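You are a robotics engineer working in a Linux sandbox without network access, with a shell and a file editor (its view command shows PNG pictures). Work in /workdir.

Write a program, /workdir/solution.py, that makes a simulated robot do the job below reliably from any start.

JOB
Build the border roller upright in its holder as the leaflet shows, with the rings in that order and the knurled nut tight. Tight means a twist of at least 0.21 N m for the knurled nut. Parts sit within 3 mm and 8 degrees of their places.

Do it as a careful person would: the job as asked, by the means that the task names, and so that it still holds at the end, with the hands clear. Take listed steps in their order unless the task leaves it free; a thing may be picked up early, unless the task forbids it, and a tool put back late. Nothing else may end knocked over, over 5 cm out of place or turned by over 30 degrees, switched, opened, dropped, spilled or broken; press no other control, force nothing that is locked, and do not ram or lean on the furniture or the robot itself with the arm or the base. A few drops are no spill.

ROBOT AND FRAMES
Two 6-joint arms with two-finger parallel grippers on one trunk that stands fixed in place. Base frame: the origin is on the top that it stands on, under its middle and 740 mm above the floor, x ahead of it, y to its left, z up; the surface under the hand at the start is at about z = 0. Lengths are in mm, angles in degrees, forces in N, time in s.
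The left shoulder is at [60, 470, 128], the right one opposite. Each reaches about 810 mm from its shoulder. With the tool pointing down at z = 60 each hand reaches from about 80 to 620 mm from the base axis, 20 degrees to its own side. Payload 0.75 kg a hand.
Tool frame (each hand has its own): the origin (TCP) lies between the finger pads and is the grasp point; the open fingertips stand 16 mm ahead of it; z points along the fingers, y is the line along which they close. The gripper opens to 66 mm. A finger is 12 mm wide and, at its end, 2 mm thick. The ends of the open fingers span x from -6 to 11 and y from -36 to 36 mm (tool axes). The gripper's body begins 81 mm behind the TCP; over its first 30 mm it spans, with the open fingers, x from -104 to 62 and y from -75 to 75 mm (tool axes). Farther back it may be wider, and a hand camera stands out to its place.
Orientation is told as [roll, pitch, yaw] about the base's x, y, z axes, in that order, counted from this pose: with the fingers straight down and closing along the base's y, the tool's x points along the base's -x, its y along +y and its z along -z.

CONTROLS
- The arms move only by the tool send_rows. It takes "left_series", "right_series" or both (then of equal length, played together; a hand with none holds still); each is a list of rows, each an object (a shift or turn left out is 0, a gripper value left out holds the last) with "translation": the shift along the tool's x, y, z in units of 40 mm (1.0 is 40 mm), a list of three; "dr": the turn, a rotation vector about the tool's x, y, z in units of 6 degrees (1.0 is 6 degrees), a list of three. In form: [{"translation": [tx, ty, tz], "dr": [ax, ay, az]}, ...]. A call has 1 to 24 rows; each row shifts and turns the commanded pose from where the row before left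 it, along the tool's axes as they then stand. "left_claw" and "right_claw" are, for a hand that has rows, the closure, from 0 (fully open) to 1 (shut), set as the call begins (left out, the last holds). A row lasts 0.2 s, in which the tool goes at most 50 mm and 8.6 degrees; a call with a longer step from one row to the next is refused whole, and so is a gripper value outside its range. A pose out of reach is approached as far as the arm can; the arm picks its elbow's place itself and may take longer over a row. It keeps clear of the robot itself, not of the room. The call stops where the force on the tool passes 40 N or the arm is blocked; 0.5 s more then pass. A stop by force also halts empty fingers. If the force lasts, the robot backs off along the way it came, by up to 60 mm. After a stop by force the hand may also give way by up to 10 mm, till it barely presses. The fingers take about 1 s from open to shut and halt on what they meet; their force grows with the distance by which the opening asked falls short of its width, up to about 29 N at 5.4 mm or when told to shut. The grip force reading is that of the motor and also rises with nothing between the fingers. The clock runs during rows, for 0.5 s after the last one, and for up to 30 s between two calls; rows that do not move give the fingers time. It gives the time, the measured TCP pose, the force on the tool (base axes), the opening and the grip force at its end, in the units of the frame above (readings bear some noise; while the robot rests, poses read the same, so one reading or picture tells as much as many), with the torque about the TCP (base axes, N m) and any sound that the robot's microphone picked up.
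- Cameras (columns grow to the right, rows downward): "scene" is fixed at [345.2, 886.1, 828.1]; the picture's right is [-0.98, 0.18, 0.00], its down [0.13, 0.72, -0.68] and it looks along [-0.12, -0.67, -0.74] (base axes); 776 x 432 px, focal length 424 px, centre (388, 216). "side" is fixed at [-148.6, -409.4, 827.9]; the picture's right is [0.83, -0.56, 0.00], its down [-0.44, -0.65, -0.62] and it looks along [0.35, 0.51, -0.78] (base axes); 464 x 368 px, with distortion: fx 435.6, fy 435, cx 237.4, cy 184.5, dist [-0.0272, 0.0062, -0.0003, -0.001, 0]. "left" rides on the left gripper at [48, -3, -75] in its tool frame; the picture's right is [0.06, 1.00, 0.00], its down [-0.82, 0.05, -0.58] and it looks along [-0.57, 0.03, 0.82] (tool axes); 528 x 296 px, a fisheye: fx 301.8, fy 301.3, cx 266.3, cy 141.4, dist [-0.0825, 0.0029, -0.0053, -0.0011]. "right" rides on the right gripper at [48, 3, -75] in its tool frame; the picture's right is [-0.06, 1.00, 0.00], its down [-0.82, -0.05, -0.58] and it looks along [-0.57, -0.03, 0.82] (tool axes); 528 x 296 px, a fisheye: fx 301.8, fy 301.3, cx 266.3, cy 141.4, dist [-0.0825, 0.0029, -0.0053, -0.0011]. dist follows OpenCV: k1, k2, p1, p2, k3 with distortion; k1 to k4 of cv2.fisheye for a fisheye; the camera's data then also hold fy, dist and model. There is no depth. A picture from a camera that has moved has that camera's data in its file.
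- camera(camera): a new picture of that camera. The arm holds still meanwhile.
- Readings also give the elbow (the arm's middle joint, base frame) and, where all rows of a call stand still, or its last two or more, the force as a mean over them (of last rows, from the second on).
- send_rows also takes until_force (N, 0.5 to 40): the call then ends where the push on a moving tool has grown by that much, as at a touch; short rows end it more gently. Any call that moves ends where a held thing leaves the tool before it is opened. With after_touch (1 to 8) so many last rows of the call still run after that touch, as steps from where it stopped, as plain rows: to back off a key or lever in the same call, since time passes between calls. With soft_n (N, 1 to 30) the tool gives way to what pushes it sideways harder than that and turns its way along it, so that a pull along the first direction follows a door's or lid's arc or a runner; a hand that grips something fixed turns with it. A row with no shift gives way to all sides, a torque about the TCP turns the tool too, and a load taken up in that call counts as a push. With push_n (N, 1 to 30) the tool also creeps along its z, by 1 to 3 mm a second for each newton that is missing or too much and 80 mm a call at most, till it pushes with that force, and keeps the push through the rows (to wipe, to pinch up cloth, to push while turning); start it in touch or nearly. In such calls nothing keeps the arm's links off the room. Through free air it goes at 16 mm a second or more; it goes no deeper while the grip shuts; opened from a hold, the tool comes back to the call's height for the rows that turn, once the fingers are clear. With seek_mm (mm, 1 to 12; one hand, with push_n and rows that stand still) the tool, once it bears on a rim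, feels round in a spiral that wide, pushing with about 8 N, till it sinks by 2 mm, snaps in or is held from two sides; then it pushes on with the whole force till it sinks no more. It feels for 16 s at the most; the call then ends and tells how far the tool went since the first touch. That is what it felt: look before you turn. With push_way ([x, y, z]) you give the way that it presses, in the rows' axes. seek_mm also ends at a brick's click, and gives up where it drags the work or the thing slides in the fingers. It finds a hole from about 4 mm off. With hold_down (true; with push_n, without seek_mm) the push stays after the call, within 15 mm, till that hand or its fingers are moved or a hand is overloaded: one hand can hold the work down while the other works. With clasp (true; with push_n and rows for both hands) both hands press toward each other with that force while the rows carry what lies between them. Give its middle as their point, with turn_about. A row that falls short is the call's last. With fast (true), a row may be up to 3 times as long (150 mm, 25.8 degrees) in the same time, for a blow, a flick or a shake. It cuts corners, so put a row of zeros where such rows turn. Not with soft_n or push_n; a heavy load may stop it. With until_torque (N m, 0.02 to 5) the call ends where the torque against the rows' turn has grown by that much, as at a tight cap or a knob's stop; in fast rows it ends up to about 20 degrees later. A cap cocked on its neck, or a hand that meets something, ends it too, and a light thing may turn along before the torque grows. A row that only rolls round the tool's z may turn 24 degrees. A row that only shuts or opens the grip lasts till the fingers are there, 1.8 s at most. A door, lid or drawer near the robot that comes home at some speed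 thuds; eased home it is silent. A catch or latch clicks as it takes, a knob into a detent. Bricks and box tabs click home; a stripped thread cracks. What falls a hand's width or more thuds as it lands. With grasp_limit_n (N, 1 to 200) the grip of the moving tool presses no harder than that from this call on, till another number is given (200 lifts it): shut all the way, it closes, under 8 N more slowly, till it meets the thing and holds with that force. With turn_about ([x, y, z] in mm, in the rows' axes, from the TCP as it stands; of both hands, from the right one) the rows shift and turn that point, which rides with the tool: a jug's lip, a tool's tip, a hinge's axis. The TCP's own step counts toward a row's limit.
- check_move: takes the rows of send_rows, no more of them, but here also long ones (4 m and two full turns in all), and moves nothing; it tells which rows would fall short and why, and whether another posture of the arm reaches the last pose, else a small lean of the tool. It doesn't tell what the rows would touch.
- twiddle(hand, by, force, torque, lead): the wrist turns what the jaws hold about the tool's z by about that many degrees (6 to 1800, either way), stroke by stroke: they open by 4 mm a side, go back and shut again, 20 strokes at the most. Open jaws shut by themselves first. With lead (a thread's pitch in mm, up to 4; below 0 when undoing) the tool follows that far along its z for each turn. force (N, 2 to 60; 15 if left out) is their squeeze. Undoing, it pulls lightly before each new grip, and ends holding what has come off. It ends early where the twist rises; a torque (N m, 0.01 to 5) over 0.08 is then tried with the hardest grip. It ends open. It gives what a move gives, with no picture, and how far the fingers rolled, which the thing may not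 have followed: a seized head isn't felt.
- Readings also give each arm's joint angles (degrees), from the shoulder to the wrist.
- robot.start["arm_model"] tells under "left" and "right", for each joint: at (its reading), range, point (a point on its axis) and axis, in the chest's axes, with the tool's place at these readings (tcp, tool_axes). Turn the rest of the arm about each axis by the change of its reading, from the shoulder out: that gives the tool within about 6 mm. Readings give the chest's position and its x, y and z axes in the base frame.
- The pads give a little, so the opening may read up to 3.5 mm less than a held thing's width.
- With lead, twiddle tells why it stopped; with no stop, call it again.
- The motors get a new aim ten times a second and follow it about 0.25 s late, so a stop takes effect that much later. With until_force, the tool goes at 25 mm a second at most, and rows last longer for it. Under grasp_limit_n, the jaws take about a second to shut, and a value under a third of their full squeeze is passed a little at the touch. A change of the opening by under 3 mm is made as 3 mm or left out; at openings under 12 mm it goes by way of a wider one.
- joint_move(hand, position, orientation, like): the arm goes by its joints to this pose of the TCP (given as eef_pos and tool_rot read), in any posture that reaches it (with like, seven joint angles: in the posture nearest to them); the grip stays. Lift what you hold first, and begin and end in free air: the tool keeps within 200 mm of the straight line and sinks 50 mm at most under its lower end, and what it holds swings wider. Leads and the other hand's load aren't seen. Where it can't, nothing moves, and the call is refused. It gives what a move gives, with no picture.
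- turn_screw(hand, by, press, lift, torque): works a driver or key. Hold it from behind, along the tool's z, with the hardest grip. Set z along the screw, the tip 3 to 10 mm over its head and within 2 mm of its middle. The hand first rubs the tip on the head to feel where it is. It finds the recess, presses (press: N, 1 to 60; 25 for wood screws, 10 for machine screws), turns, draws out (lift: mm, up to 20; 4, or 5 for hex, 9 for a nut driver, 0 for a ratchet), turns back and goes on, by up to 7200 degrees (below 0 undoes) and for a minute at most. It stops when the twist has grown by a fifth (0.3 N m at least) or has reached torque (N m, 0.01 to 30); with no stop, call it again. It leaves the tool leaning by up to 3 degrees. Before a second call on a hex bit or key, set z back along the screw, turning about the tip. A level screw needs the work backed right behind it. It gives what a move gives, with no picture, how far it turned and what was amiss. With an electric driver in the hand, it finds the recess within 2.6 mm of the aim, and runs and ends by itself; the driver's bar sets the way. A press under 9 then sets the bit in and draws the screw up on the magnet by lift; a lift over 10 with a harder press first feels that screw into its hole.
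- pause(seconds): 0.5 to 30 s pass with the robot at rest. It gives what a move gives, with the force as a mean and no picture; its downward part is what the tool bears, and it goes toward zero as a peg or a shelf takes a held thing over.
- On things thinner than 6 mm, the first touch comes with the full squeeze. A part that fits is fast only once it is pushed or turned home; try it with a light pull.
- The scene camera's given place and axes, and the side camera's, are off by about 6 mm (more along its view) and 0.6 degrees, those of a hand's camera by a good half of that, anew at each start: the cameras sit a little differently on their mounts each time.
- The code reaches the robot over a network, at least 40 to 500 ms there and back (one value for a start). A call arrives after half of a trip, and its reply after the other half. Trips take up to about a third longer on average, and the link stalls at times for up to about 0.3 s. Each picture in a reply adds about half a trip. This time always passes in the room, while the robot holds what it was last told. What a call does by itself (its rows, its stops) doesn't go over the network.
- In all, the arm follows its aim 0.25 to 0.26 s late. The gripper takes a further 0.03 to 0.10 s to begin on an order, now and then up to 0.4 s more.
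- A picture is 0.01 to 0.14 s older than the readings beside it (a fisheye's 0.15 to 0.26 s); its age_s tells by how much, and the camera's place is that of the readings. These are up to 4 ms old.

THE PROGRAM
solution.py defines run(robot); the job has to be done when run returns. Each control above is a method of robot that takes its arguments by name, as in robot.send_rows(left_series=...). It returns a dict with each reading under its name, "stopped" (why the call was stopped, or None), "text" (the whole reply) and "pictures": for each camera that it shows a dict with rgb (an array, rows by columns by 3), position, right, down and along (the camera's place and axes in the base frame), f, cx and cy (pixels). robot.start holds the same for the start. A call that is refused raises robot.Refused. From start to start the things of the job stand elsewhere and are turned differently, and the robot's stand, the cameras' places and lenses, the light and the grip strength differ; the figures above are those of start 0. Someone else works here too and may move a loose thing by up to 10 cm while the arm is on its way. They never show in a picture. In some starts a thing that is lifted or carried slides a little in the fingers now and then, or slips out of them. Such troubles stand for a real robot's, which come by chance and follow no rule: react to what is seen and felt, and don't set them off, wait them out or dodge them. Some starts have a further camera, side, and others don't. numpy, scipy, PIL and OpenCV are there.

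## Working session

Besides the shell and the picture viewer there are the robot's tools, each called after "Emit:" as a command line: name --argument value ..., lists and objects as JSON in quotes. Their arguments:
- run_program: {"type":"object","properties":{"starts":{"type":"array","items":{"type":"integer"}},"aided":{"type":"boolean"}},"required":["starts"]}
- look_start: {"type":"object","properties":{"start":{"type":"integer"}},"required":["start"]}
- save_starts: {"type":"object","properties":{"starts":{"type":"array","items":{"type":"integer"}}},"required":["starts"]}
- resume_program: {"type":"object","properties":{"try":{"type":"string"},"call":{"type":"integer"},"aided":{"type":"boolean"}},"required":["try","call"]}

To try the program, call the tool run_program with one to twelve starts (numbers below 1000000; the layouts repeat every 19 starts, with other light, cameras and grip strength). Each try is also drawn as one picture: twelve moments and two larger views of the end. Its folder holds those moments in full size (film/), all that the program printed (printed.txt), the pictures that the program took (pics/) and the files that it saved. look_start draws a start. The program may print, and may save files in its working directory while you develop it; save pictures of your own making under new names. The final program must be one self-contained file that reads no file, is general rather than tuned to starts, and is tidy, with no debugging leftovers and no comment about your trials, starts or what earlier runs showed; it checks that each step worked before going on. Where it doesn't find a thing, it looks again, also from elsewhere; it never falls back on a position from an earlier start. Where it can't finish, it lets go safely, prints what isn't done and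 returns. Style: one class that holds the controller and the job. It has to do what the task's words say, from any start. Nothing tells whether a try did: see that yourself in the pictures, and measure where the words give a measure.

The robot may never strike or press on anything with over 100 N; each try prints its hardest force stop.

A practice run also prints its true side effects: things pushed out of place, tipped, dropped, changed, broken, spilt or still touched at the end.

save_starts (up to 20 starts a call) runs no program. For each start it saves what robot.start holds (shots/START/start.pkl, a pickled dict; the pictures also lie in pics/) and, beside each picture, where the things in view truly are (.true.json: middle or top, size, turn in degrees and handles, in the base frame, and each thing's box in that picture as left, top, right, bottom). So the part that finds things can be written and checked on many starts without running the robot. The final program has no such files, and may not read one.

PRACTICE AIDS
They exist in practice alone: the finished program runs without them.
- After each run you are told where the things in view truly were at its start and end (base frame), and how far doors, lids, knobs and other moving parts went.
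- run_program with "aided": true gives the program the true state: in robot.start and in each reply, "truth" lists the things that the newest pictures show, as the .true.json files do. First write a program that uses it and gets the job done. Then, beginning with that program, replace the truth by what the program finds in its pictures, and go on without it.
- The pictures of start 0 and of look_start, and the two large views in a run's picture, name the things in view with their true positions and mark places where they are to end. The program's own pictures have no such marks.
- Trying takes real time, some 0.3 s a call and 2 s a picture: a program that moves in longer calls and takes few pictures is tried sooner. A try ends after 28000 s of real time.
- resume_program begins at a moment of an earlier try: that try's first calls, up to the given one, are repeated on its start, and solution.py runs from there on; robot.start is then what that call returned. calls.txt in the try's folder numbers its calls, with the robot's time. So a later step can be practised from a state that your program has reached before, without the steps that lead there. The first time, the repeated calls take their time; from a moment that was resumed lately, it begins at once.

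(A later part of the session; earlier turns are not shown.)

```bash
cd /workdir; cat src/p3*.py src/p4*.py
```

```text
class RollerBuilder:
    """The controller of both arms and the job."""

    def __init__(self, robot):
        self.robot = robot
        self.arms = [self.describe_arm(name, side) for name, side in (("left", -1), ("right", 1))]
        self.now = None
        self.take_readings(robot.start)
        for arm in self.arms:
            arm.aim = arm.read
        self.holder = self.spindle = None
        self.fixtures = []
        self.loose = []
        self.stack = []
        self.last_seen = {}

    def describe_arm(self, name, side):
        """An arm's state: `aim` is its command, and `fit` its calibration (see `camera_pose`)."""
        start = self.robot.start
        picture = start["pictures"][name]
        axes = Rotation.from_euler("xyz", start[name + "_tool_rot"], degrees=True).as_matrix() @ DOWN
        return SimpleNamespace(
            name=name, side=side, shoulder=np.add(start["chest position"], start["arm_model"][name]["point"][1]),
            lens={key: picture[key] for key in ("f", "fy", "cx", "cy", "dist")},
            mount=axes.T @ np.stack([picture["right"], picture["down"], picture["along"]], 1),
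            fit=np.zeros(15), aim=None, rising=np.zeros(6, int), extra_lag=np.zeros((2, 6)),
            read=None, opening=FULL_OPENING, held=None, grip=None, sight=None)

    # ---------------------------------------------------------------- moving

    def take_readings(self, reply):
        self.now = reply
        for arm in self.arms:
            axes = Rotation.from_euler("xyz", reply[arm.name + "_tool_rot"], degrees=True).as_matrix() @ DOWN
            arm.read = inverse(arm.side, reply[arm.name + "_eef_pos"] - arm.shoulder, axes)
            arm.opening = reply[arm.name + "_opening"]
        return reply

    def send(self, arm, rows, claw=None, **options):
        if claw is not None:
            options[arm.name + "_claw"] = float(np.clip(claw, 0, 1))
        return self.take_readings(self.robot.send_rows(**{arm.name + "_series": rows}, **options))

    @staticmethod
    def joints(arm):
        """The arm's calibrated joint angles."""
        return arm.read + arm.fit[:6]

    def pose(self, arm, joints=None):
        """The true TCP and tool axes, now or at the given calibrated joint angles."""
        tcp, axes, _ = forward(arm.side, self.joints(arm) if joints is None else joints)
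        return tcp + arm.shoulder + arm.fit[6:9], axes

    @staticmethod
    def solve(arm, tcp, axes):
        return inverse(arm.side, tcp - arm.shoulder - arm.fit[6:9], axes)

    @staticmethod
    def lag(arm, read):
        return (typical_lag(read) + arm.extra_lag)[arm.rising, np.arange(6)]

    def synchronise(self, arm):
        """Gives the arm an absolute command where it stands, so that its command is known again."""
        aim = arm.read - typical_lag(arm.read).mean(0)
        tcp, axes, _ = forward(arm.side, aim)
        try:
            self.take_readings(self.robot.joint_move(
                hand=arm.name, position=(tcp + arm.shoulder).tolist(), like=np.insert(aim, 2, 0).tolist(),
                orientation=Rotation.from_matrix(axes @ DOWN).as_euler("xyz", degrees=True).tolist()))
        except self.robot.Refused:
            return
        arm.aim, arm.extra_lag = aim, np.zeros((2, 6))

    def follow(self, arm, path, free=True, **options):
        """Runs through calibrated joint angles, leading each joint by its friction; tells why it stopped, if so.

        What a joint is off by after a move through `free` air corrects the lead that it gets from then on.
        """
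        began = last = arm.read
        aims = []
        for read in path - arm.fit[:6]:
            moving = np.abs(read - last) > 0.02
            arm.rising = np.where(moving, read > last, arm.rising).astype(int)
            last = np.where(moving, read, last)
            if not aims and len(path) > 1:
                aims.append(began - self.lag(arm, began))
            aims.append(read - self.lag(arm, read))
        stopped = self.command(arm, *forward(arm.side, np.array(aims))[:2], **options)
        if free and not stopped:
            miss = np.clip(arm.read - last, -0.8, 0.8) * (last != began)
            gain = np.where(np.arange(2)[:, None] == arm.rising, 0.65, 0.45)
            arm.extra_lag = np.clip(arm.extra_lag + gain * miss, -2, 2)
        return stopped

    def command(self, arm, tcps, axes, **options):
        """Takes the arm's command through poses that are given from its shoulder; tells why it stopped, if so."""
        poses = [forward(arm.side, arm.aim)[:2], *zip(tcps, axes)]
        rows = [row for a, b in zip(poses, poses[1:]) for row in rows_between(*a, *b)]
        for first in range(0, len(rows), 24):
            stopped = self.send(arm, rows[first:first + 24], **options)["stopped"]
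            if stopped:
                arm.aim = arm.read
                return stopped
        arm.aim = inverse(arm.side, *poses[-1])
        return None

    def line(self, arm, tcp, axes, step=12.0, **options):
        """Moves the tool straight to a true pose."""
        start, start_axes = self.pose(arm)
        twist = to_vector(start_axes.T @ axes)
        share = eased(max(norm(tcp - start), 5 * norm(twist)), step)[:, None]
        return self.follow(arm, self.solve(arm, start + share * (tcp - start), start_axes @ from_vector(share * twist)),
                           **options)

    def settle(self, arm, tcp, axes, sideways, upward=3.5):
        """Works off the error that friction left over, in free air, till it is within the given bounds."""
        goal = self.solve(arm, tcp, axes)
        for _ in range(6):
            now = self.joints(arm)
            miss = self.pose(arm)[0] - tcp
            if norm(miss / [sideways, sideways, upward]) < 1 and np.abs(goal - now).max() < 1.2:
                return
            if self.follow(arm, np.where(np.abs(goal - now) > [0.06, 0.15, 0.12, 0.15, 0.15, 0.5], goal, now)[None]):
                return

    def shift(self, arm, steps, twists=0.0, about=np.zeros(3), **options):
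        """Takes the command through offsets, and turns about an upright line at `about` from the TCP, from where it is."""
        tcp, axes, _ = forward(arm.side, arm.aim)
        turns = turn(2, np.broadcast_to(twists, len(steps)))
        return self.command(arm, tcp + steps + about - turns @ about, turns @ axes, **options)

    def roll(self, arm, angle):
        """Turns the wrist alone, the way that tightens a nut."""
        aims = arm.aim + np.outer([0.5, 1], [0, 0, 0, 0, 0, arm.side * angle])
        return self.command(arm, *forward(arm.side, aims)[:2])

    def lower(self, arm, tcp, axes, press=8.0, step=5.0):
        """Brings the tool down to a pose, pressing on by up to `press` mm; gives the height that it stays above it."""
        stopped = self.line(arm, tcp, axes, step, free=False)
        while (short := self.pose(arm)[0][2] - tcp[2]) > 1 and press > 0 and not stopped:
            stopped = self.shift(arm, -min(short, press, 6) * UP[None])
            press -= np.clip(short, 4, 6)
        return short

    def creep(self, arm, tcp, free):
        """Lowers the tool to a point, or to a light touch on the way; gives the height that it stays above the point.

        Only the elbow and wrist move, in short steps, since the shoulder's friction would throw the tool off its line.
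        Down to `free` above the point nothing can be touched, so the push there is the elbow's own friction.
        """
        friction = 5.0
        for _ in range(int(self.pose(arm)[0][2] - tcp[2]) + 6):
            miss = tcp - self.pose(arm)[0]
            effects = self.pose(arm, self.joints(arm) + np.eye(6)[2:5])[0] - self.pose(arm)[0]
            push = unit(effects[2] - effects[0]) @ self.now[arm.name + "_ft_force"]
            if -miss[2] > free:
                friction = max(friction, push)
            if miss[2] > 0 or push > friction + 2.5:
                break
            change = np.r_[0, 0, np.linalg.solve(effects.T, np.r_[0.4 * miss[:2], -1.2]), 0]
            change[np.abs(change) < 0.06] = 0
            lag = self.lag(arm, arm.read)
            arm.rising = np.where(change != 0, change > 0, arm.rising).astype(int)
            if self.command(arm, *forward(arm.side, [arm.aim + change + lag - self.lag(arm, arm.read)])[:2]):
                break
        return self.pose(arm)[0][2] - tcp[2]

    def set_opening(self, arm, width, **options):
        return self.send(arm, [{}], claw=1 - width / FULL_OPENING, **options)

    # ---------------------------------------------------------------- keeping clear

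    def balls(self, arm, joints, opening=None):
        """Middles and radii of balls that fill the hand and forearm: as they are now, or empty with this opening."""
        finger = FINGER_BALLS + [0, (opening or arm.opening) / 2, 0, 0]
        local = np.vstack([finger, finger * [1, -1, 1, 1], BODY_BALLS])
        if arm.held and not opening:
            load = arm.held.balls
            local = np.vstack([local, np.c_[(load[:, :3] - arm.grip[0]) @ arm.grip[1], load[:, 3]]])
        tcp, axes, elbow = forward(arm.side, joints)
        wrist = tcp - HAND * axes[..., 2]
        link = wrist[..., None, :] + np.linspace(0, 1, 6)[:, None] * (elbow - wrist)[..., None, :]
        middles = np.concatenate([tcp[..., None, :] + local[:, :3] @ np.swapaxes(axes, -1, -2), link], -2)
        return middles + arm.shoulder + arm.fit[6:9], np.r_[local[:, 3], np.full(6, 52.0)]

    def other(self, arm):
        return self.arms[arm is self.arms[0]]

    def obstacles(self, spare=()):
        """Distance functions of the robot's stand and of the things on the table, but for those in `spare`."""
        out = [post(np.array([-5.0, 0.0]), 55, 1000)]
        for arm in self.arms:
            out += [post(arm.shoulder, 113, 40), post(arm.shoulder, 82, 170)]
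        return out + [solid for thing in without(self.fixtures + self.stack + self.loose, *spare) for solid in thing.solids]

    def clearance(self, arm, joints, opening=None, spare=(), floor=0.0, parked=False):
        """The least distance to the room and the other arm, as it stands or `parked`; below zero for postures out of reach."""
        out = np.full(len(joints), -100.0)
        usable = within_limits(joints - arm.fit[:6])
        middles, radii = self.balls(arm, joints[usable], opening)
        other = self.other(arm)
        tcp, axes, elbow = forward(other.side, PARKED if parked else self.joints(other))
        hand, wrist, elbow = other.shoulder + [tcp - 110 * axes[:, 2], tcp - HAND * axes[:, 2], elbow]
        distance = middles[..., 2] - np.where(radii < 10, floor, max(floor, 0))  # only fingertips and loads may touch
        for solid in self.obstacles(spare) + [rod(hand, wrist, 130), rod(wrist, elbow, 60), rod(elbow, other.shoulder, 60)]:
            distance = np.minimum(distance, solid(middles))
        out[usable] = (distance - radii).min(-1)
        return out

    def raised(self, arm, joints, height):
        """The posture with the TCP lifted to a height, and drawn in as far as that needs."""
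        tcp, axes, _ = forward(arm.side, joints)
        wrist = tcp - HAND * axes[:, 2] + max(height - tcp[2] - arm.shoulder[2], 0) * UP
        wrist[:2] *= min(1, np.sqrt(max(590 ** 2 - wrist[2] ** 2, 1)) / norm(wrist[:2]))
        return np.clip(inverse(arm.side, wrist + HAND * axes[:, 2], axes), JOINT_LOW + 5, JOINT_HIGH - 5)

    def strides(self, arm, start, goal, step):
        tcps, axes, _ = forward(arm.side, np.linspace(start, goal, 9))
        twist = norm(to_vector(np.swapaxes(axes[:-1], 1, 2) @ axes[1:])).sum()
        share = eased(max(norm(np.diff(tcps, axis=0)).sum(), 5.5 * twist), step)
        return start + share[:, None] * (goal - start)

    def route(self, arm, goal):
        """Corners of a clear way through the joints to a posture, or None."""
        start = np.clip(self.joints(arm), JOINT_LOW + arm.fit[:6] + 0.01, JOINT_HIGH + arm.fit[:6] - 0.01)
        ends = np.array([start, goal])
        slack = np.minimum(self.clearance(arm, ends) - 2, 25)
        if slack[1] < -6:
            return None
        tcps = self.pose(arm, ends)[0]
        ways = [[]] + [[self.raised(arm, start, low), self.raised(arm, goal, high)]
                       for low, high in sorted(product((110, 170, 240, 310, 380), repeat=2), key=sum)]
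        ways += [[way[0], PARKED + (way[0] + way[1]) / 2 * [swing, 0, 0, 0, 0, 1], way[1]]
                 for swing, way in product((1, 0.6), ways[1:])]
        best, least = None, np.inf
        for way in ways:
            corners = [start] + way + [goal]
            path = np.vstack([self.strides(arm, a, b, 14) for a, b in zip(corners, corners[1:])])
            apart = norm(self.pose(arm, path)[0][:, None] - tcps)
            room = self.clearance(arm, path)
            short = (np.minimum((slack + 0.15 * apart).min(1), 25) - room).max()
            if short <= 0:
                return corners
            if short < least and (room > np.minimum((slack + 0.03 * apart).min(1), 10) - 2).all():
                best, least = corners, short
        return best

    def travel(self, arm, goal, step=40.0):
        """Goes to a posture by a clear way; tells whether it got there."""
        for _ in range(2):
            corners = self.route(arm, goal)
            if corners is None:
                return False
            stopped = self.follow(arm, np.vstack([self.strides(arm, a, b, step) for a, b in zip(corners, corners[1:])
                                                  if b is goal or np.abs(b - a).max() > 0.1]))
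            if not stopped and np.abs(self.joints(arm) - goal).max() < 2.5:
                return True
            self.synchronise(arm)
            if arm.held and not self.holds(arm):
                break
        return False

    def park(self, arm):
        if np.abs(self.joints(arm) - PARKED).max() > 6:
            self.travel(arm, PARKED)

    # ---------------------------------------------------------------- looking

    def photograph(self, arm):
        """A picture from a hand at rest, with the posture that it was taken in."""
        self.send(arm, [{}])
        picture = self.robot.camera(camera=arm.name)["pictures"][arm.name]
        return SimpleNamespace(arm=arm, read=arm.read, opening=arm.opening, rgb=picture["rgb"])

    def learn_sight(self, arm, views):
        """Learns which pixels the open fingers hide, the table's colour and the camera's grain."""
        pictures = np.array([cv2.blur(view.rgb, (3, 3)) for view in views], np.float32)
        brightest = np.sort(pictures.max(-1), axis=0)[-2]
        hidden = cv2.morphologyEx((brightest < 0.55 * np.percentile(brightest, 80)).astype(np.uint8),
                                  cv2.MORPH_OPEN, np.ones((3, 3)))
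        clear = (cv2.dilate(hidden, np.ones((9, 9))) == 0).astype(np.float32)
        clear[:2] = clear[-2:] = clear[:, :2] = clear[:, -2:] = 0
        grid = plane(np.array([[80, -420], [420, 420]]), 0, 8)
        colours = []
        for view, picture in zip(views, pictures):
            pixels = project(view, grid)
            colours.append(sample(picture, pixels)[sample(clear, pixels) > 0.99])
        arm.sight = SimpleNamespace(clear=clear, table=np.median(np.vstack(colours), axis=0))

    def develop(self, view):
        """Adds the colours as shares of the table's, the mask of the free pixels and the least telling contrast."""
        arm = view.arm
        image = cv2.GaussianBlur(view.rgb.astype(np.float32), (0, 0), 0.7) / arm.sight.table.astype(np.float32)
        view.clear = arm.sight.clear
        if view.opening < FULL_OPENING - 3:
            rays = pixel_rays(arm.lens, np.indices(image.shape[1::-1]).T.astype(float))
            rays = rays @ (arm.mount @ from_vector(arm.fit[12:])).T
            lens = LENS_PLACE * [1, arm.side, 1] + arm.mount @ arm.fit[9:12]
            view.clear = view.clear.copy()
            for ball, side in product(FINGER_BALLS + [0, view.opening / 2, 0, 0], (-1, 1)):
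                offset = ball[:3] * [1, side, 1] - lens
                view.clear[rays @ offset > np.sqrt(offset @ offset - ball[3] ** 2)] = 0
        bare = like_table(image) & (view.clear > 0)
        if bare.mean() > 0.05:
            image /= np.median(image[bare], axis=0)
        ripple = norm(image[:, 2:] - image[:, :-2])[view.clear[:, 1:-1] > 0]
        view.image, view.grain = image, max(0.03, 2.5 * np.percentile(ripple, 35))
        return view

    def look(self, arm):
        return self.develop(self.photograph(arm))

    def viewpoints(self, arm, target, distances, pitches, rolls=(0,), floor=20.0):
        """Clear postures in which the hand camera has the target between the open fingers, the nearest first."""
        yaw, pitch, roll, distance = np.array(list(product(range(0, 360, 15), pitches, rolls, distances)), float).T
        axes = turn(2, yaw) @ turn(1, pitch) @ turn(0, roll) @ DOWN
        gaze = arm.mount @ pixel_rays(arm.lens, np.array([arm.lens["cx"], 115]))
        options = self.solve(arm, target - apply(axes, LENS_PLACE * [1, arm.side, 1] + distance[:, None] * gaze), axes)
        options = options[(self.clearance(arm, options, FULL_OPENING, floor=floor, parked=True) > 30)
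                          & (cramp(options - arm.fit[:6]) < 0.45)]
        return options[np.argsort(norm((options - self.joints(arm)) * JOINT_WEIGHTS))]

    def tour(self, arm, postures):
        """Pictures from those of the postures that the arm gets to."""
        self.park(self.other(arm))
        return [self.photograph(arm) for joints in postures if self.travel(arm, joints)]

    def look_round(self, arm, options, count):
        """Pictures from the first of the postures and from those that differ most from it and from each other."""
        chosen = list(options[:1])
        while len(chosen) < min(count, len(options)):
            chosen.append(options[np.argmax(norm((options[:, None] - chosen) * JOINT_WEIGHTS).min(1))])
        return [self.develop(view) for view in self.tour(arm, sorted(chosen, key=lambda joints: joints[5]))]

    def find_holder(self, views):
        """Sets the holder where most pictures show it; tells whether any did."""
        spots = [spot for spot in (spot_holder(view, WORK_AREA, range(-90, 90, 12)) for view in views) if spot[0] > 0.3]
        if not spots:
            return False
        scores, places, yaws = (np.array(column) for column in zip(*spots))
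        near = norm(places[:, None] - places) < 60
        weights = scores * near[np.argmax(near @ scores ** 2)]
        yaw = np.angle(weights @ np.exp(2j * np.radians(yaws)), deg=True) / 2
        self.holder = new_holder(weights @ places / weights.sum(), turn(2, yaw))
        return True

    def calibrate(self, views):
        """Fits both arms' errors and the holder's pose to all pictures of the holder; tells whether that worked."""
        holder = self.holder
        corners = np.array(list(product((-40, 40), (-50, 50), (6,))), float)
        marks = []
        for view in views:
            yaws = heading(holder.axes[:, 0]) + np.arange(-12, 13, 3)
            score, place, yaw = spot_holder(view, around(holder.place, 150), yaws)
            if score > 0.3:
                pixels = project(view, corners @ turn(2, yaw).T + place)
                marks.append(SimpleNamespace(view=view, thing=holder, points=np.repeat(corners, 2, 0),
                                             pixels=np.repeat(pixels, 2, 0), across=np.tile(np.eye(2), (4, 1))))
        views = [mark.view for mark in marks]
        adjust(marks, [holder], CALIBRATING, 3.0, self.arms)
        for reach in (6, 4, 2.5, 2):
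            adjust([find_edges(view, holder, reach) for view in views], [holder], CALIBRATING, reach / 4, self.arms)
        return all(sum(support(holder, [view]) > 0.6 for view in views if view.arm is arm) >= 5 for arm in self.arms)

    def refine(self, views):
        """Improves the calibration with close pictures of the holder and with the parts that lie about."""
        holder = self.holder
        views = [view for view in views if norm(eye(view)[0] - holder.place) < 450]
        close = [view for arm in self.arms for view in self.look_round(
            arm, self.viewpoints(arm, holder.place + 15 * UP, (140, 170, 200), (-15, 0, 15, 30, 45), (-20, 0, 20)), 4)]
        for reach in (6, 4):
            adjust([find_edges(view, holder, reach) for view in views + close], [holder], CALIBRATING, reach / 4, self.arms)
        return close

    def level(self, views):
        """Fits the calibration to the holder and the loose parts together, which levels it all over the table."""
        parts = [thing for thing in self.loose if thing.name != "spindle"]
        pairs = [(view, self.holder) for view in views] + [(view, part) for part in parts for view in in_sight(part.place, views, 5)]
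        for reach in (4, 2.5):
            marks = [find_edges(view, thing, reach) for view, thing in pairs if norm(eye(view)[0] - thing.place) < 430]
            adjust([mark for mark in marks if len(mark.points) > 0.45 * mark.total], [self.holder] + parts, CALIBRATING,
                   reach / 4, self.arms)

    def survey(self):
        """Calibrates the arms on the holder and maps the table."""
        unknown = SimpleNamespace(solids=[slab(np.zeros(3), np.eye(3), np.array([900, 900, UNKNOWN_TOP]))])
        self.fixtures = [unknown]
        for arm in self.arms:
            self.synchronise(arm)
        views = []
        for arm in self.arms:
            taken = self.tour(arm, SURVEY)
            self.learn_sight(arm, taken)
            views += [self.develop(view) for view in taken]
        for swing in (8, -8):
            if not self.find_holder(views):
                views += [self.develop(view) for arm in self.arms for view in self.tour(arm, SURVEY + [swing, 0, 0, 0, 0, 0])]
        if not self.holder:
            raise RuntimeError("the holder was not found")
        unknown.solids.append(slab(self.holder.place + [380, 0, 0], np.eye(3), np.array([150, 900, 275])))
        for count in (6, 9):
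            for arm in self.arms[::-1]:
                views += self.look_round(arm, self.viewpoints(
                    arm, self.holder.place, (270, 310, 360), (-10, 5, 20, 35, 50, 65), (-25, 0, 25)), count)
            if self.calibrate(views):
                break
        else:
            raise RuntimeError("the arms could not be calibrated on the holder")
        self.loose = spot_parts(views, WORK_AREA)
        leaflet = spot_leaflet(views) or SimpleNamespace(solids=unknown.solids[1:])
        sure = [part for part in self.loose if part.score > 1.4]
        self.fixtures = [self.holder, leaflet, spot_clutter(views, sure + [self.holder, leaflet])]
        self.loose = [part for part in self.loose if self.stands_free(part)]
        self.loose += spot_spindle(views, WORK_AREA, self.loose + self.fixtures)
        if self.find("spindle", []):
            self.level(views + self.refine(views))

    def stands_free(self, part):
        """Whether a part that was seen rests on something and is clear of all else, but for a spindle across it."""
        points = part.place + np.outer([5, -6], UP)
        inside, beneath = np.min([solid(points) for solid in self.obstacles([part] + self.known("spindle"))], axis=0)
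        return inside > 0 and min(beneath, points[1, 2]) < 0

    def known(self, name):
        return [thing for thing in self.loose if thing.name == name]

    def search(self, place):
        """Looks at the table round a place from above all that may stand there, and brings the map up to date."""
        arm = self.arms[int(place[1] < 0)]
        views = self.look_round(arm, self.viewpoints(arm, place * [1, 1, 0], (290, 340), (0, 15, 30, 45), floor=UNKNOWN_TOP - 15), 4)
        if not views:
            return
        area = around(place, 190)
        self.loose = [thing for thing in self.loose if np.abs(thing.place - place)[:2].max() > 160
                      or len(in_sight(thing.place, views)) < 2 or support(thing, in_sight(thing.place, views)) > SEEN]
        for floor in (0, BLOCK_TOP):
            self.loose += [part for part in spot_parts(views, area, floor) if self.stands_free(part)]
        self.loose += spot_on_edge(views, area, self.loose + self.fixtures + self.stack)
        if not self.spindle:
            self.loose += spot_spindle(views, area, self.loose + self.fixtures)

    def find(self, name, shunned):
        """The loose things of a name, searched for from where one was seen last outward if need be.

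        One at a place that `shunned` lists three times counts only when the whole table shows no other.
        """
        for place in sorted(SEARCH_PLACES, key=lambda place: norm(place - self.last_seen.get(name, self.holder.place))):
            things = [thing for thing in self.known(name) if sum(norm(thing.place - spot) < 10 for spot in shunned) < 3]
            if things:
                return things
            self.search(place)
        shunned.clear()
        return self.known(name)
```

```bash
cd /workdir; cat src/p5*.py src/p6*.py
```

```text
    # ---------------------------------------------------------------- choosing grips

    @staticmethod
    def grips(thing):
        """Ways to hold a thing: the TCP and tool axes in the thing's own axes, and what each way costs."""
        if thing.name == "spindle":
            ways = np.array(list(product(range(0, 360, 90), range(-120, 121, 10), (55, 80, 100))), float)
            yaw, pitch, height = ways[(ways[:, 2] > 55) | (np.abs(ways[:, 1]) > 65)].T  # else the tip meets the palm
            pointing_at_camera = (pitch > 15) & (pitch < 65)
            cost = np.abs(pitch) / 10 + np.abs(height - 80) / 20 + 8 * pointing_at_camera
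        else:
            yaw, pitch = np.array(list(product(range(0, 360, 10), range(-60, 61, 10))), float).T
            height = (8.0 if "ring" in thing.name else 5.5) + np.abs(pitch) / 20
            cost = (pitch / 12) ** 2
        axes = turn(2, yaw) @ turn(1, pitch) @ DOWN
        pad = PAD * [thing.name != "nut", 1, 1]
        return height[:, None] * UP - axes @ pad, axes, cost

    @staticmethod
    def tool_pose(place, axes, grip):
        """Where the tool is when the thing that it holds with this grip has this pose."""
        return place + apply(axes, grip[0]), axes @ grip[1]

    def cost(self, arm, tcps, axes, opening, spare):
        """How awkward tool poses are for an arm: infinite where it lacks the room or the reach."""
        joints = self.solve(arm, tcps, axes)
        room = self.clearance(arm, joints, opening, spare, floor=-12, parked=True)
        return np.where(room > 2, 6 * np.maximum(1 - room / 20, 0) ** 2 + 4 * cramp(joints - arm.fit[:6]), np.inf)

    @staticmethod
    def standoff(thing):
        """How far the open hand stays back along its fingers before it closes in on a thing."""
        return 95.0 if thing.name == "spindle" and lean(thing.axes[:, 2]) < 45 else 55.0

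    @staticmethod
    def jaw_width(thing):
        return min(thing.width + 18, FULL_OPENING)

    def table_cost(self, arm, thing, grip, place, axes):
        """The cost of taking a thing up from a pose on the table, or of putting it down there."""
        tcps, tool = self.tool_pose(place, axes, grip)
        ways = [(tcps, self.jaw_width(thing)), (tcps - 25 * tool[..., 2], self.jaw_width(thing)),
                (tcps - self.standoff(thing) * tool[..., 2], FULL_OPENING), (tcps + 30 * UP, thing.width)]
        return np.max([self.cost(arm, tcp, tool, opening, [thing]) for tcp, opening in ways], axis=0)

    def stack_top(self):
        return SEAT + COLLAR_HIGH + sum(part.height for part in self.stack)

    def rim(self):
        """Where the next thing meets the roller: the holder's mouth, or the spindle's tip once that stands."""
        return self.spindle.place + STUD_TOP * UP if self.spindle else self.holder.place + BOSS_TOP * UP

    @staticmethod
    def alike(thing, axes):
        """The turns of a thing about its own axis that come to the same as `axes`."""
        return axes @ turn(2, np.arange(0, 360, 30 if thing.name == "nut" else 90))

    def nut_lean(self, arm):
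        """The least lean of the tool toward its shoulder that leaves the elbow well bent over the stud."""
        tcp = self.rim() + (HOVER + 18) * UP
        leans = from_vector(np.outer(np.arange(0, 3.1, 0.5), unit(np.cross(tcp - arm.shoulder, UP))))
        return leans[np.searchsorted(self.solve(arm, tcp, leans @ DOWN)[:-1, 2] - arm.fit[2], 31)]

    def goals(self, arm, thing):
        """The axes in which a thing may join the roller."""
        axes = (self.spindle or self.holder).axes
        return self.alike(thing, self.nut_lean(arm) @ axes if thing.name == "nut" else axes)

    def roller_cost(self, arm, thing, grip, axes):
        """The cost of bringing a thing to the roller with these grips."""
        if thing.name == "spindle":
            tcps, tool = self.tool_pose(self.holder.place + SEAT * UP, axes, grip)
            ways = [tcps, tcps + 40 * UP, tcps - 95 * tool[..., 2]]
            return np.max([self.cost(arm, tcp, tool, FULL_OPENING, [thing]) for tcp in ways], axis=0)
        tcps, tool = self.tool_pose(self.rim(), axes, grip)
        low = max(self.stack_top() - SEAT - STUD_TOP, -70)
        costs = [self.cost(arm, tcps + rise * UP, tool, FULL_OPENING, [thing]) for rise in (HOVER, low)]
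        if thing.name != "nut":
            return np.max(costs, axis=0)
        wound = arm.side * self.solve(arm, tcps, tool)[..., 5] + STROKE
        return np.where(lean(tool[..., 2]) < 7, np.max(costs, axis=0) + np.abs(wound - 15) / 30, np.inf)

    def onward_costs(self, arm, thing):
        """For each of a thing's grips, the least cost of bringing it to the roller with that."""
        tcps, tools, own = self.grips(thing)
        return own + np.min([self.roller_cost(arm, thing, (tcps, tools), goal) for goal in self.goals(arm, thing)], axis=0)

    def free_poses(self, thing, axes):
        """Poses on the bare table with room round a thing, and what each costs; a spindle that lies as in `axes` stays so."""
        lying = thing.name == "spindle" and lean(axes[:, 2]) > 45
        axes = axes if lying else turn(2, heading(axes[:, 0]))
        spots = plane(np.array([[110, -320], [431, 321]]), 0, 40).reshape(-1, 3)
        turns = turn(2, np.arange(0, 360, 60)) @ axes
        spots, turns = np.repeat(spots, len(turns), 0), np.tile(turns, (len(spots), 1, 1))
        balls = apply(turns[:, None], thing.balls[:, :3] - thing.height / 2 * UP)
        sag = lying * ((balls[0, :, 2] - thing.balls[:, 3]).min() + thing.height / 2 * axes[2, 2])
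        places = spots - thing.height / 2 * turns[..., 2] * [1, 1, 0] - sag * UP
        room = np.min([solid((spots[:, None] + balls) * [1, 1, 0]) for solid in self.obstacles([thing])], axis=(0, 2))
        costs = np.maximum(70 - room, 0) / 15 + norm(spots - self.holder.place) / 300
        return places[room > 30], turns[room > 30], costs[room > 30]

    def relay_costs(self, arm, thing, costs, places, turns):
        """For poses on the table, the least cost of handling a thing there with one of its best grips, and which that is."""
        tcps, tools, _ = self.grips(thing)
        best = []
        for i in np.argsort(costs):
            if len(best) < 6 and np.isfinite(costs[i]) and all(norm(tools[i] - tools[j]).max() > 0.3 for j in best):
                best.append(i)
        totals = np.array([np.full(len(places), np.inf)]
                          + [costs[i] + self.table_cost(arm, thing, (tcps[i], tools[i]), places, turns) for i in best])
        return totals.min(0), np.array([0] + best)[totals.argmin(0)]

    def plan(self, things, failures):
        """The least costly way to get one of the things to the roller: straight there, or by a relay on the table.

        Grips like those of the ways that have failed cost extra.
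        """
        ways, pickings = [], []
        onward = [self.onward_costs(arm, things[0]) for arm in self.arms]
        tcps, tools, _ = self.grips(things[0])
        for thing, (arm, rest) in product(things, zip(self.arms, onward)):
            picking = self.table_cost(arm, thing, (tcps, tools), thing.place, thing.axes)
            picking += sum(3.0 * (norm(thing.axes @ tools - way.tool).max(-1) < 0.65) for way in failures if way.arm is arm)
            pickings.append((thing, arm, picking))
            i = np.argmin(picking + rest)
            ways.append(SimpleNamespace(cost=picking[i] + rest[i], thing=thing, arm=arm, grip=(tcps[i], tools[i]), relay=None))
        for thing, arm, picking in pickings if min(way.cost for way in ways) > RELAY_COST + 4 else ():
            if np.isfinite(picking.min()):
                places, turns, awkward = self.free_poses(thing, thing.axes)
                picking = picking + (lean((thing.axes @ tools)[..., 2]) / 20) ** 2
                first, grips = self.relay_costs(arm, thing, picking, places, turns)
                second = np.min([self.relay_costs(taker, thing, rest, places, turns)[0]
                                 for taker, rest in zip(self.arms, onward)], axis=0)
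                j = np.argmin(total := first + second + awkward + RELAY_COST)
                ways.append(SimpleNamespace(cost=total[j], thing=thing, arm=arm, grip=(tcps[grips[j]], tools[grips[j]]),
                                            relay=(places[j], turns[j])))
        return min(ways, key=lambda way: way.cost)

    # ---------------------------------------------------------------- handling

    def note_grip(self, arm, thing):
        """Takes note that the thing, in the pose that it has now, rides with the hand."""
        tcp, axes = self.pose(arm)
        arm.held, arm.grip = thing, ((tcp - thing.place) @ thing.axes, thing.axes.T @ axes)

    def carried(self, arm):
        """The place and axes that the hand has taken its load to."""
        tcp, tool = self.pose(arm)
        axes = tool @ arm.grip[1].T
        return tcp - axes @ arm.grip[0], axes

    @staticmethod
    def holds(arm):
        return arm.held is not None and -7 < arm.opening - arm.held.width < 3

    def on_spindle(self, thing):
        return bool(self.spindle) and norm((thing.place - self.spindle.place)[:2]) < BAR

    def let_go(self, arm, width=FULL_OPENING):
        """Stops pressing, opens the fingers and gives what they held, in the pose that it was left in."""
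        self.follow(arm, self.joints(arm)[None], free=False)
        thing = arm.held
        thing.place, thing.axes = self.carried(arm)
        self.last_seen[thing.name] = thing.place
        arm.held = None
        self.set_opening(arm, width)
        return thing

    def withdraw(self, arm, distance):
        """Draws the open hand back along its fingers, and opens it fully."""
        tcp, axes = self.pose(arm)
        self.line(arm, tcp - distance * axes[:, 2], axes)
        self.set_opening(arm, FULL_OPENING)

    def confirm(self, thing, view):
        """Corrects a loose thing's pose by a close picture; tells whether it is still there."""
        if thing.name == "spindle":
            return snap(thing, [view], (3, 3, 0, 0, 0, 5) if lean(thing.axes[:, 2]) < 5 else (2, 2, 3, 1, 1, 2), (7, 4, 2.5)) > 0.55
        if snap_near(thing, [view], FLAT, SLIDES_ON_TABLE) < 0.55 or thing.name not in names_for(face_colour(thing, [view])):
            return False
        if thing.name != "nut":
            read_hole(thing, [view])
        return True

    def pick(self, arm, thing, grip):
        """Takes a thing up from the table; tells whether the hand holds it."""
        self.park(self.other(arm))
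        tcp, axes = self.tool_pose(thing.place, thing.axes, grip)
        standoff = self.standoff(thing)
        if not self.travel(arm, self.solve(arm, tcp - standoff * axes[:, 2], axes)):
            return False
        expected = self.last_seen[thing.name] = thing.place
        there = self.confirm(thing, self.look(arm))
        if there and norm(thing.place - expected) > 6:
            return False
        if there:
            tcp, axes = self.tool_pose(thing.place, thing.axes, grip)
            self.set_opening(arm, self.jaw_width(thing))
            self.line(arm, tcp - 20 * axes[:, 2], axes)
            self.settle(arm, tcp - 20 * axes[:, 2], axes, 1.5)
            if self.lower(arm, tcp, axes, 5) < 3.5:
                self.set_opening(arm, 0, grasp_limit_n=RING_GRIP if "ring" in thing.name else 200)
                self.send(arm, [{}] * 3)
                self.note_grip(arm, thing)
                if self.holds(arm):
                    self.loose = without(self.loose, thing)
                    rise = SEAT + STUD_TOP + HOVER - thing.place[2] if self.on_spindle(thing) else 30
                    self.line(arm, tcp + rise * UP, axes, 8)
                    return self.measure_held(arm) > SEEN
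                self.let_go(arm, self.jaw_width(thing))
            self.withdraw(arm, standoff)
        self.loose = without(self.loose, thing)
        self.search(expected)
        return False

    def measure_held(self, arm):
        """Measures how the load sits in the fingers; gives how well the picture bears that out, 0 if it is gone."""
        view = self.look(arm)
        if not self.holds(arm):
            return 0.0
        thing = arm.held
        tcp, tool = self.pose(arm)
        place, axes = self.carried(arm)
        across = tool[:, 1]
        axis = unit(axes[:, 2] - across * (axes[:, 2] @ across))
        middle = place + thing.height / 2 * axes[:, 2]
        thing.place = middle - across * ((middle - tcp) @ across) - thing.height / 2 * axis
        thing.axes = np.stack([np.cross(across, axis), across, axis], 1)
        score = snap_near(thing, [view], IN_HAND, SLIDES_IN_HAND)
        if score > 0.6:
            if thing.name not in ("nut", "spindle"):
                read_hole(thing, [view])
            self.note_grip(arm, thing)
        if thing.name == "nut" and norm(place - self.rim()) < 20:
            self.locate_stud(view)
        return score

    def locate_stud(self, view):
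        """Corrects the spindle's place by the top end disc, as the hand that brings the nut sees it."""
        seat = self.spindle.place * [1, 1, 0] + (self.stack_top() - self.stack[-1].height) * UP
        disc = new_part("end disc", seat, self.spindle.axes)
        if snap(disc, [view], (3, 3, 0.5, 0, 0, 0), (8, 4, 2.5)) > 0.5 and norm((disc.place - self.holder.place)[:2]) < 5:
            self.spindle.place = np.r_[disc.place[:2], self.spindle.place[2]]

    def set_down(self, arm, place, axes):
        """Puts the load down on the table in a pose; tells whether it did."""
        turns = self.alike(arm.held, axes)
        costs = self.table_cost(arm, arm.held, arm.grip, place, turns)
        if not np.isfinite(costs.min()):
            return False
        axes = turns[costs.argmin()]
        tcp, tool = self.tool_pose(place, axes, arm.grip)
        if not self.travel(arm, self.solve(arm, tcp + 30 * UP, tool), 25):
            return False
        self.lower(arm, tcp - UP, tool, 4)
        if not self.holds(arm):
            return False
        thing = self.let_go(arm, self.jaw_width(arm.held))
        thing.place, thing.axes = place, axes
        self.loose.append(thing)
        self.withdraw(arm, self.standoff(thing))
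        return True

    def empty_hand(self, arm):
        """Puts a load aside on the table, or looks where it fell if it has slipped out."""
        thing = arm.held
        if self.holds(arm):
            places, turns, costs = self.free_poses(thing, self.carried(arm)[1])
            costs = costs + self.table_cost(arm, thing, arm.grip, places, turns)
            for i in np.argsort(costs)[:min(np.isfinite(costs).sum(), 30):10]:
                if self.holds(arm) and self.set_down(arm, places[i], turns[i]):
                    return
        if self.holds(arm):
            self.shift(arm, -self.carried(arm)[0][2] * UP[None], until_force=12)
        self.search(self.let_go(arm).place)
```

```bash
cd /workdir; cat src/p7*.py src/p9*.py
```

```text
    # ---------------------------------------------------------------- building

    def best_goal(self, arm):
        """The axes in which to bring the load to the roller, the nearer to how it is held now the better; None if none does."""
        goals = self.goals(arm, arm.held)
        apart = np.abs(self.solve(arm, *self.tool_pose(self.rim(), goals, arm.grip)) - self.joints(arm)).max(-1)
        costs = self.roller_cost(arm, arm.held, arm.grip, goals) + np.minimum(apart, 60) / 15 + apart / 200
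        return goals[costs.argmin()] if np.isfinite(costs.min()) else None

    def over_rim(self, arm, goal, height=None):
        """The tool's pose with the load at a height over the roller's rim, or where it is lined up."""
        if height is None:
            height = HOVER if self.spindle else 2 * HOVER
        return self.tool_pose(self.rim() + height * UP, goal, arm.grip)

    def hover(self, arm):
        """Lines the load up precisely over the roller's rim; gives its axes there, or None."""
        goal = self.best_goal(arm)
        if goal is None or not self.travel(arm, self.solve(arm, *self.over_rim(arm, goal)), 30):
            return None
        if self.measure_held(arm) < SEEN or (goal := self.best_goal(arm)) is None:
            return None
        tcp, axes = self.over_rim(arm, goal)
        if norm(to_vector(self.pose(arm)[1].T @ axes)) > 20:
            self.travel(arm, self.solve(arm, tcp, axes), 25)
        else:
            self.line(arm, tcp, axes, 6)
        self.settle(arm, tcp, axes, 0.9)
        return goal if self.holds(arm) else None

    def ease_in(self, arm, goal, depth):
        """Lowers the load to a depth under the rim, with a wriggle where it catches; tells whether it got there."""
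        tcp, axes = self.over_rim(arm, goal, -depth)
        if self.lower(arm, tcp, axes, 4, 4) > 3.5 and self.holds(arm):
            share = np.sin(np.linspace(0, np.pi, 24))
            steps = turn(2, np.linspace(0, 900, 24))[..., 0] * 6 * share[:, None]
            self.shift(arm, steps, 9 * share * np.sin(np.arange(24) * 0.9), (self.rim() - tcp) * [1, 1, 0])
        return self.holds(arm) and self.pose(arm)[0][2] - tcp[2] < 3.5

    def engage(self, arm, depths):
        """Lines the load up and eases it under the rim by each of the depths; gives its axes, or None."""
        for _ in range(4):
            goal = self.hover(arm)
            if goal is None or all(self.ease_in(arm, goal, depth) for depth in depths):
                return goal
            self.line(arm, *self.over_rim(arm, goal), 8, free=False)
        return None

    def start_nut(self, arm):
        """Feels for the stud so lightly that the nut does not tip in the fingers; tells whether it is seen to sink onto it."""
        for x, y in ((0, 0), (-2, 0), (2, 0), (0, 2), (0, -2), (0, 0)):
            goal = self.hover(arm)
            if goal is None:
                return False
            tcp, axes = self.over_rim(arm, goal, -7)
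            if self.creep(arm, tcp + axes @ [x, y, 0], 10) < 4.5 and self.measure_held(arm) > 0.6:
                miss = self.carried(arm)[0] - self.rim()
                if norm(miss[:2]) < 4 and miss[2] < -2:
                    return True
            self.line(arm, *self.over_rim(arm, goal), 8, free=False)
        return False

    def side_views(self, arm, target, count):
        """Pictures that look at a place aslant, and so show how high things sit; the other arm helps out if need be."""
        for arm in (arm, self.other(arm)):
            options = self.viewpoints(arm, target, (170, 200, 230), (-25, -15, -5, 65, 75), (-20, 0, 20))
            if views := self.look_round(arm, options[:len(options) // 2 + 2], count):
                break
        return views

    def seat_spindle(self, arm):
        """Stands the spindle in the holder; tells whether it is seen to sit there."""
        seat = self.holder.place + SEAT * UP
        goal = self.engage(arm, [13])
        if goal is None:
            return False
        self.lower(arm, *self.tool_pose(seat - 3 * UP, goal, arm.grip), 6)
        spindle = self.let_go(arm)
        spindle.place, spindle.axes = seat, goal
        self.loose.append(spindle)
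        self.withdraw(arm, 95)
        seen = new_spindle(seat, goal)
        if snap(seen, self.side_views(arm, seat + 90 * UP, 2), (1, 1, 3, 1, 1, 1)) > 0.5 and norm(seen.place - seat) < 3:
            self.loose, self.spindle = without(self.loose, spindle), spindle
            self.fixtures.append(spindle)
            return True
        self.search(seat)
        return False

    def lowest_reach(self, arm, goal):
        """How low the hand can take its load down the spindle, which it then meets with its body."""
        heights = np.arange(self.stack_top(), SEAT + STUD_TOP)
        places = self.spindle.place * [1, 1, 0] + heights[:, None] * UP
        room = self.clearance(arm, self.solve(arm, *self.tool_pose(places, goal, arm.grip)), FULL_OPENING, self.stack)
        return heights[min(np.flatnonzero(np.r_[True, room < 4])[-1], len(heights) - 1)]

    def thread(self, arm):
        """Slides a ring, spacer or end disc onto the spindle; tells whether it sits on the stack."""
        goal = self.engage(arm, np.unique(np.minimum([9, 23, 33], self.rim()[2] - self.stack_top())))
        if goal is None:
            return not self.holds(arm) and self.check_stack(arm, self.let_go(arm), False)
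        low = self.spindle.place * [1, 1, 0] + self.lowest_reach(arm, goal) * UP
        self.lower(arm, *self.tool_pose(low, goal, arm.grip), 12, 8)
        hand = self.over_rim(arm, goal)
        part = self.let_go(arm)
        self.line(arm, *hand, 15)
        return self.check_stack(arm, part, True)

    def height_over_stack(self, arm, part):
        """Looks for a part along the spindle; gives the gap under it, or None if it does not show there."""
        seat = self.spindle.place * [1, 1, 0] + self.stack_top() * UP
        views = []
        for count, least in ((1, 0.7), (3, 0.55), (4, 0.5)):
            views += self.side_views(arm if count < 4 else self.other(arm), seat + part.height * UP, count)
            fits = [(0.0, seat)]
            for rise in np.arange(0, SEAT + STUD_TOP - seat[2] + 2, 5):
                part.place, part.axes = seat + rise * UP, self.spindle.axes
                score = snap(part, views, STACKED, (4, 2.5))
                if part.place[2] > seat[2] - 4.5 and part.name in names_for(face_colour(part, views)):
                    fits.append((score, part.place))
            score, part.place = max(fits, key=lambda fit: fit[0])
            if score > least and (count > 1 or abs(part.place[2] - seat[2]) < 3):
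                return part.place[2] - seat[2]
        part.place = seat
        return None

    def check_stack(self, arm, part, threaded):
        """Adds a part that has left the hand to the stack if it sits there, or to the loose things if it hangs higher.

        One that was felt to be `threaded` sits there too if it shows neither on the spindle nor on the table.
        """
        released, others = part.place, len(self.known(part.name))
        gap = self.height_over_stack(arm, part) if norm((released - self.spindle.place)[:2]) < 30 else None
        if gap is None:
            self.search(released)
            if not threaded or len(self.known(part.name)) > others:
                return False
        seated = gap is None or gap < 4
        (self.stack if seated else self.loose).append(part)
        return seated

    def twist(self, arm, readings=1):
        """The torque that the wrist bears against tightening, as a mean of some readings."""
        replies = [self.now] + [self.send(arm, [{}] * 2) for _ in range(readings - 1)]
        return -np.mean([reply[arm.name + "_torque"] for reply in replies], axis=0) @ forward(arm.side, arm.read)[1][:, 2]

    def regrip(self, arm, wrist):
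        """Opens, turns the wrist to an angle and grips the nut on the stud again, with the fingertips clear of the end disc."""
        leaning = self.nut_lean(arm)
        tcp = self.spindle.place * [1, 1, 0] + (self.stack_top() + 8.5) * UP + 12 * leaning[:, 2]
        for _ in range(4):
            self.set_opening(arm, FULL_OPENING)
            self.roll(arm, wrist - arm.side * arm.aim[5])
            self.settle(arm, tcp, leaning @ turn(2, heading(self.pose(arm)[1][:, 1]) - 90) @ DOWN, 1.3, 2.5)
            self.set_opening(arm, 0, grasp_limit_n=200)
            if self.holds(arm) and abs(self.pose(arm)[0][2] - tcp[2]) < 2.7:
                break
        return self.holds(arm)

    def stroke(self, arm, idle, snug):
        """Turns the nut by one stroke, slowly once it is `snug`; gives the most twist it bore, and whether the pads slipped.

        `idle` gathers the readings of the freely running nut, which show the wrist's own friction.
        """
        width, most = arm.opening, 0.0
        self.shift(arm, -2 * UP[None])
        while most < 1.4 * TIGHT and (room := STROKE - arm.side * arm.aim[5]) > 5:
            snug = snug or most > 0.1
            stopped = self.roll(arm, min(room, 10 if snug else 40))
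            reading, friction = self.twist(arm), np.median(idle)
            if reading > friction + 0.1:
                reading = self.twist(arm, 5)
            elif not snug:
                idle.append(reading)
            width, most = max(width, arm.opening), max(most, reading - friction)
            if stopped or arm.opening < width - 0.75:
                return most, True
        return most, False

    def tighten(self, arm):
        """Runs the nut down till it is tight or the pads keep slipping; gives the strokes that it ran free and the twist borne."""
        idle, free, borne, slips = [0.04] * 3, 0, 0.0, 0
        for count in range(18):
            if count and not self.regrip(arm, -STROKE):
                break
            most, slipped = self.stroke(arm, idle, borne > 0.13)
            borne = max(borne, most)
            free += borne < 0.15
            slips += slipped and most > 0.15
            if borne > (1.4 if slips < 2 else 1.1) * TIGHT or slips > 4:
                break
        return free, borne

    def screw_on(self, arm):
        """Sets the nut on the stud and tightens it; tells whether it is seen to sit on the stack."""
        if not self.start_nut(arm):
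            return False
        free, borne = self.tighten(arm)
        for _ in range(2):
            if free < 3 and self.holds(arm):  # a nut that binds so soon sits askew on the thread
                for _ in range(free + 2):
                    self.regrip(arm, STROKE)
                    self.roll(arm, -2 * STROKE)
                self.regrip(arm, -STROKE)
                free, borne = self.tighten(arm)
        nut = self.let_go(arm)
        self.withdraw(arm, 12)
        if self.check_stack(arm, nut, borne > 0.15):
            if borne < TIGHT:
                raise RuntimeError(f"the nut was seen to bear only {borne:.2f} N m")
            return True
        if borne > 0.15:
            raise RuntimeError("the nut binds, but is not seen to sit on the end disc")
        return False

    def add(self, name):
        """Brings a thing of this name to the roller, as often as it takes."""
        mount = {"spindle": self.seat_spindle, "nut": self.screw_on}.get(name, self.thread)
        failures, shunned = [], []
        for _ in range(14):
            things = [thing for thing in self.loose if self.on_spindle(thing)] or self.find(name, shunned)
            if not things:
                raise RuntimeError(f"no {name} was found")
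            way = self.plan(things, failures)
            if not np.isfinite(way.cost):
                if not without(self.find(name, 3 * [thing.place for thing in things]), *things):
                    raise RuntimeError(f"the {name} is out of reach")
                continue
            way.tool = way.thing.axes @ way.grip[1]
            shunned.append(way.thing.place)
            if self.pick(way.arm, way.thing, way.grip):
                if way.relay and self.set_down(way.arm, *way.relay):
                    continue
                if not way.relay and mount(way.arm):
                    return
            failures.append(way)
            if way.arm.held:
                self.empty_hand(way.arm)
        raise RuntimeError(f"the {name} would not go on")

    def build(self):
        """Does the job, and leaves both hands empty and clear whatever happens."""
        steps = ["spindle", *LEAFLET_ORDER, "nut"]
        try:
            self.survey()
            while steps:
                self.add(steps[0])
                steps.pop(0)
        except Exception as trouble:
            print(f"Stopped: {trouble}. Not done: {', '.join(steps)}.")
        for arm in self.arms:
            with suppress(self.robot.Refused):
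                if arm.held:
                    self.empty_hand(arm)
                self.park(arm)


def run(robot):
    RollerBuilder(robot).build()
```

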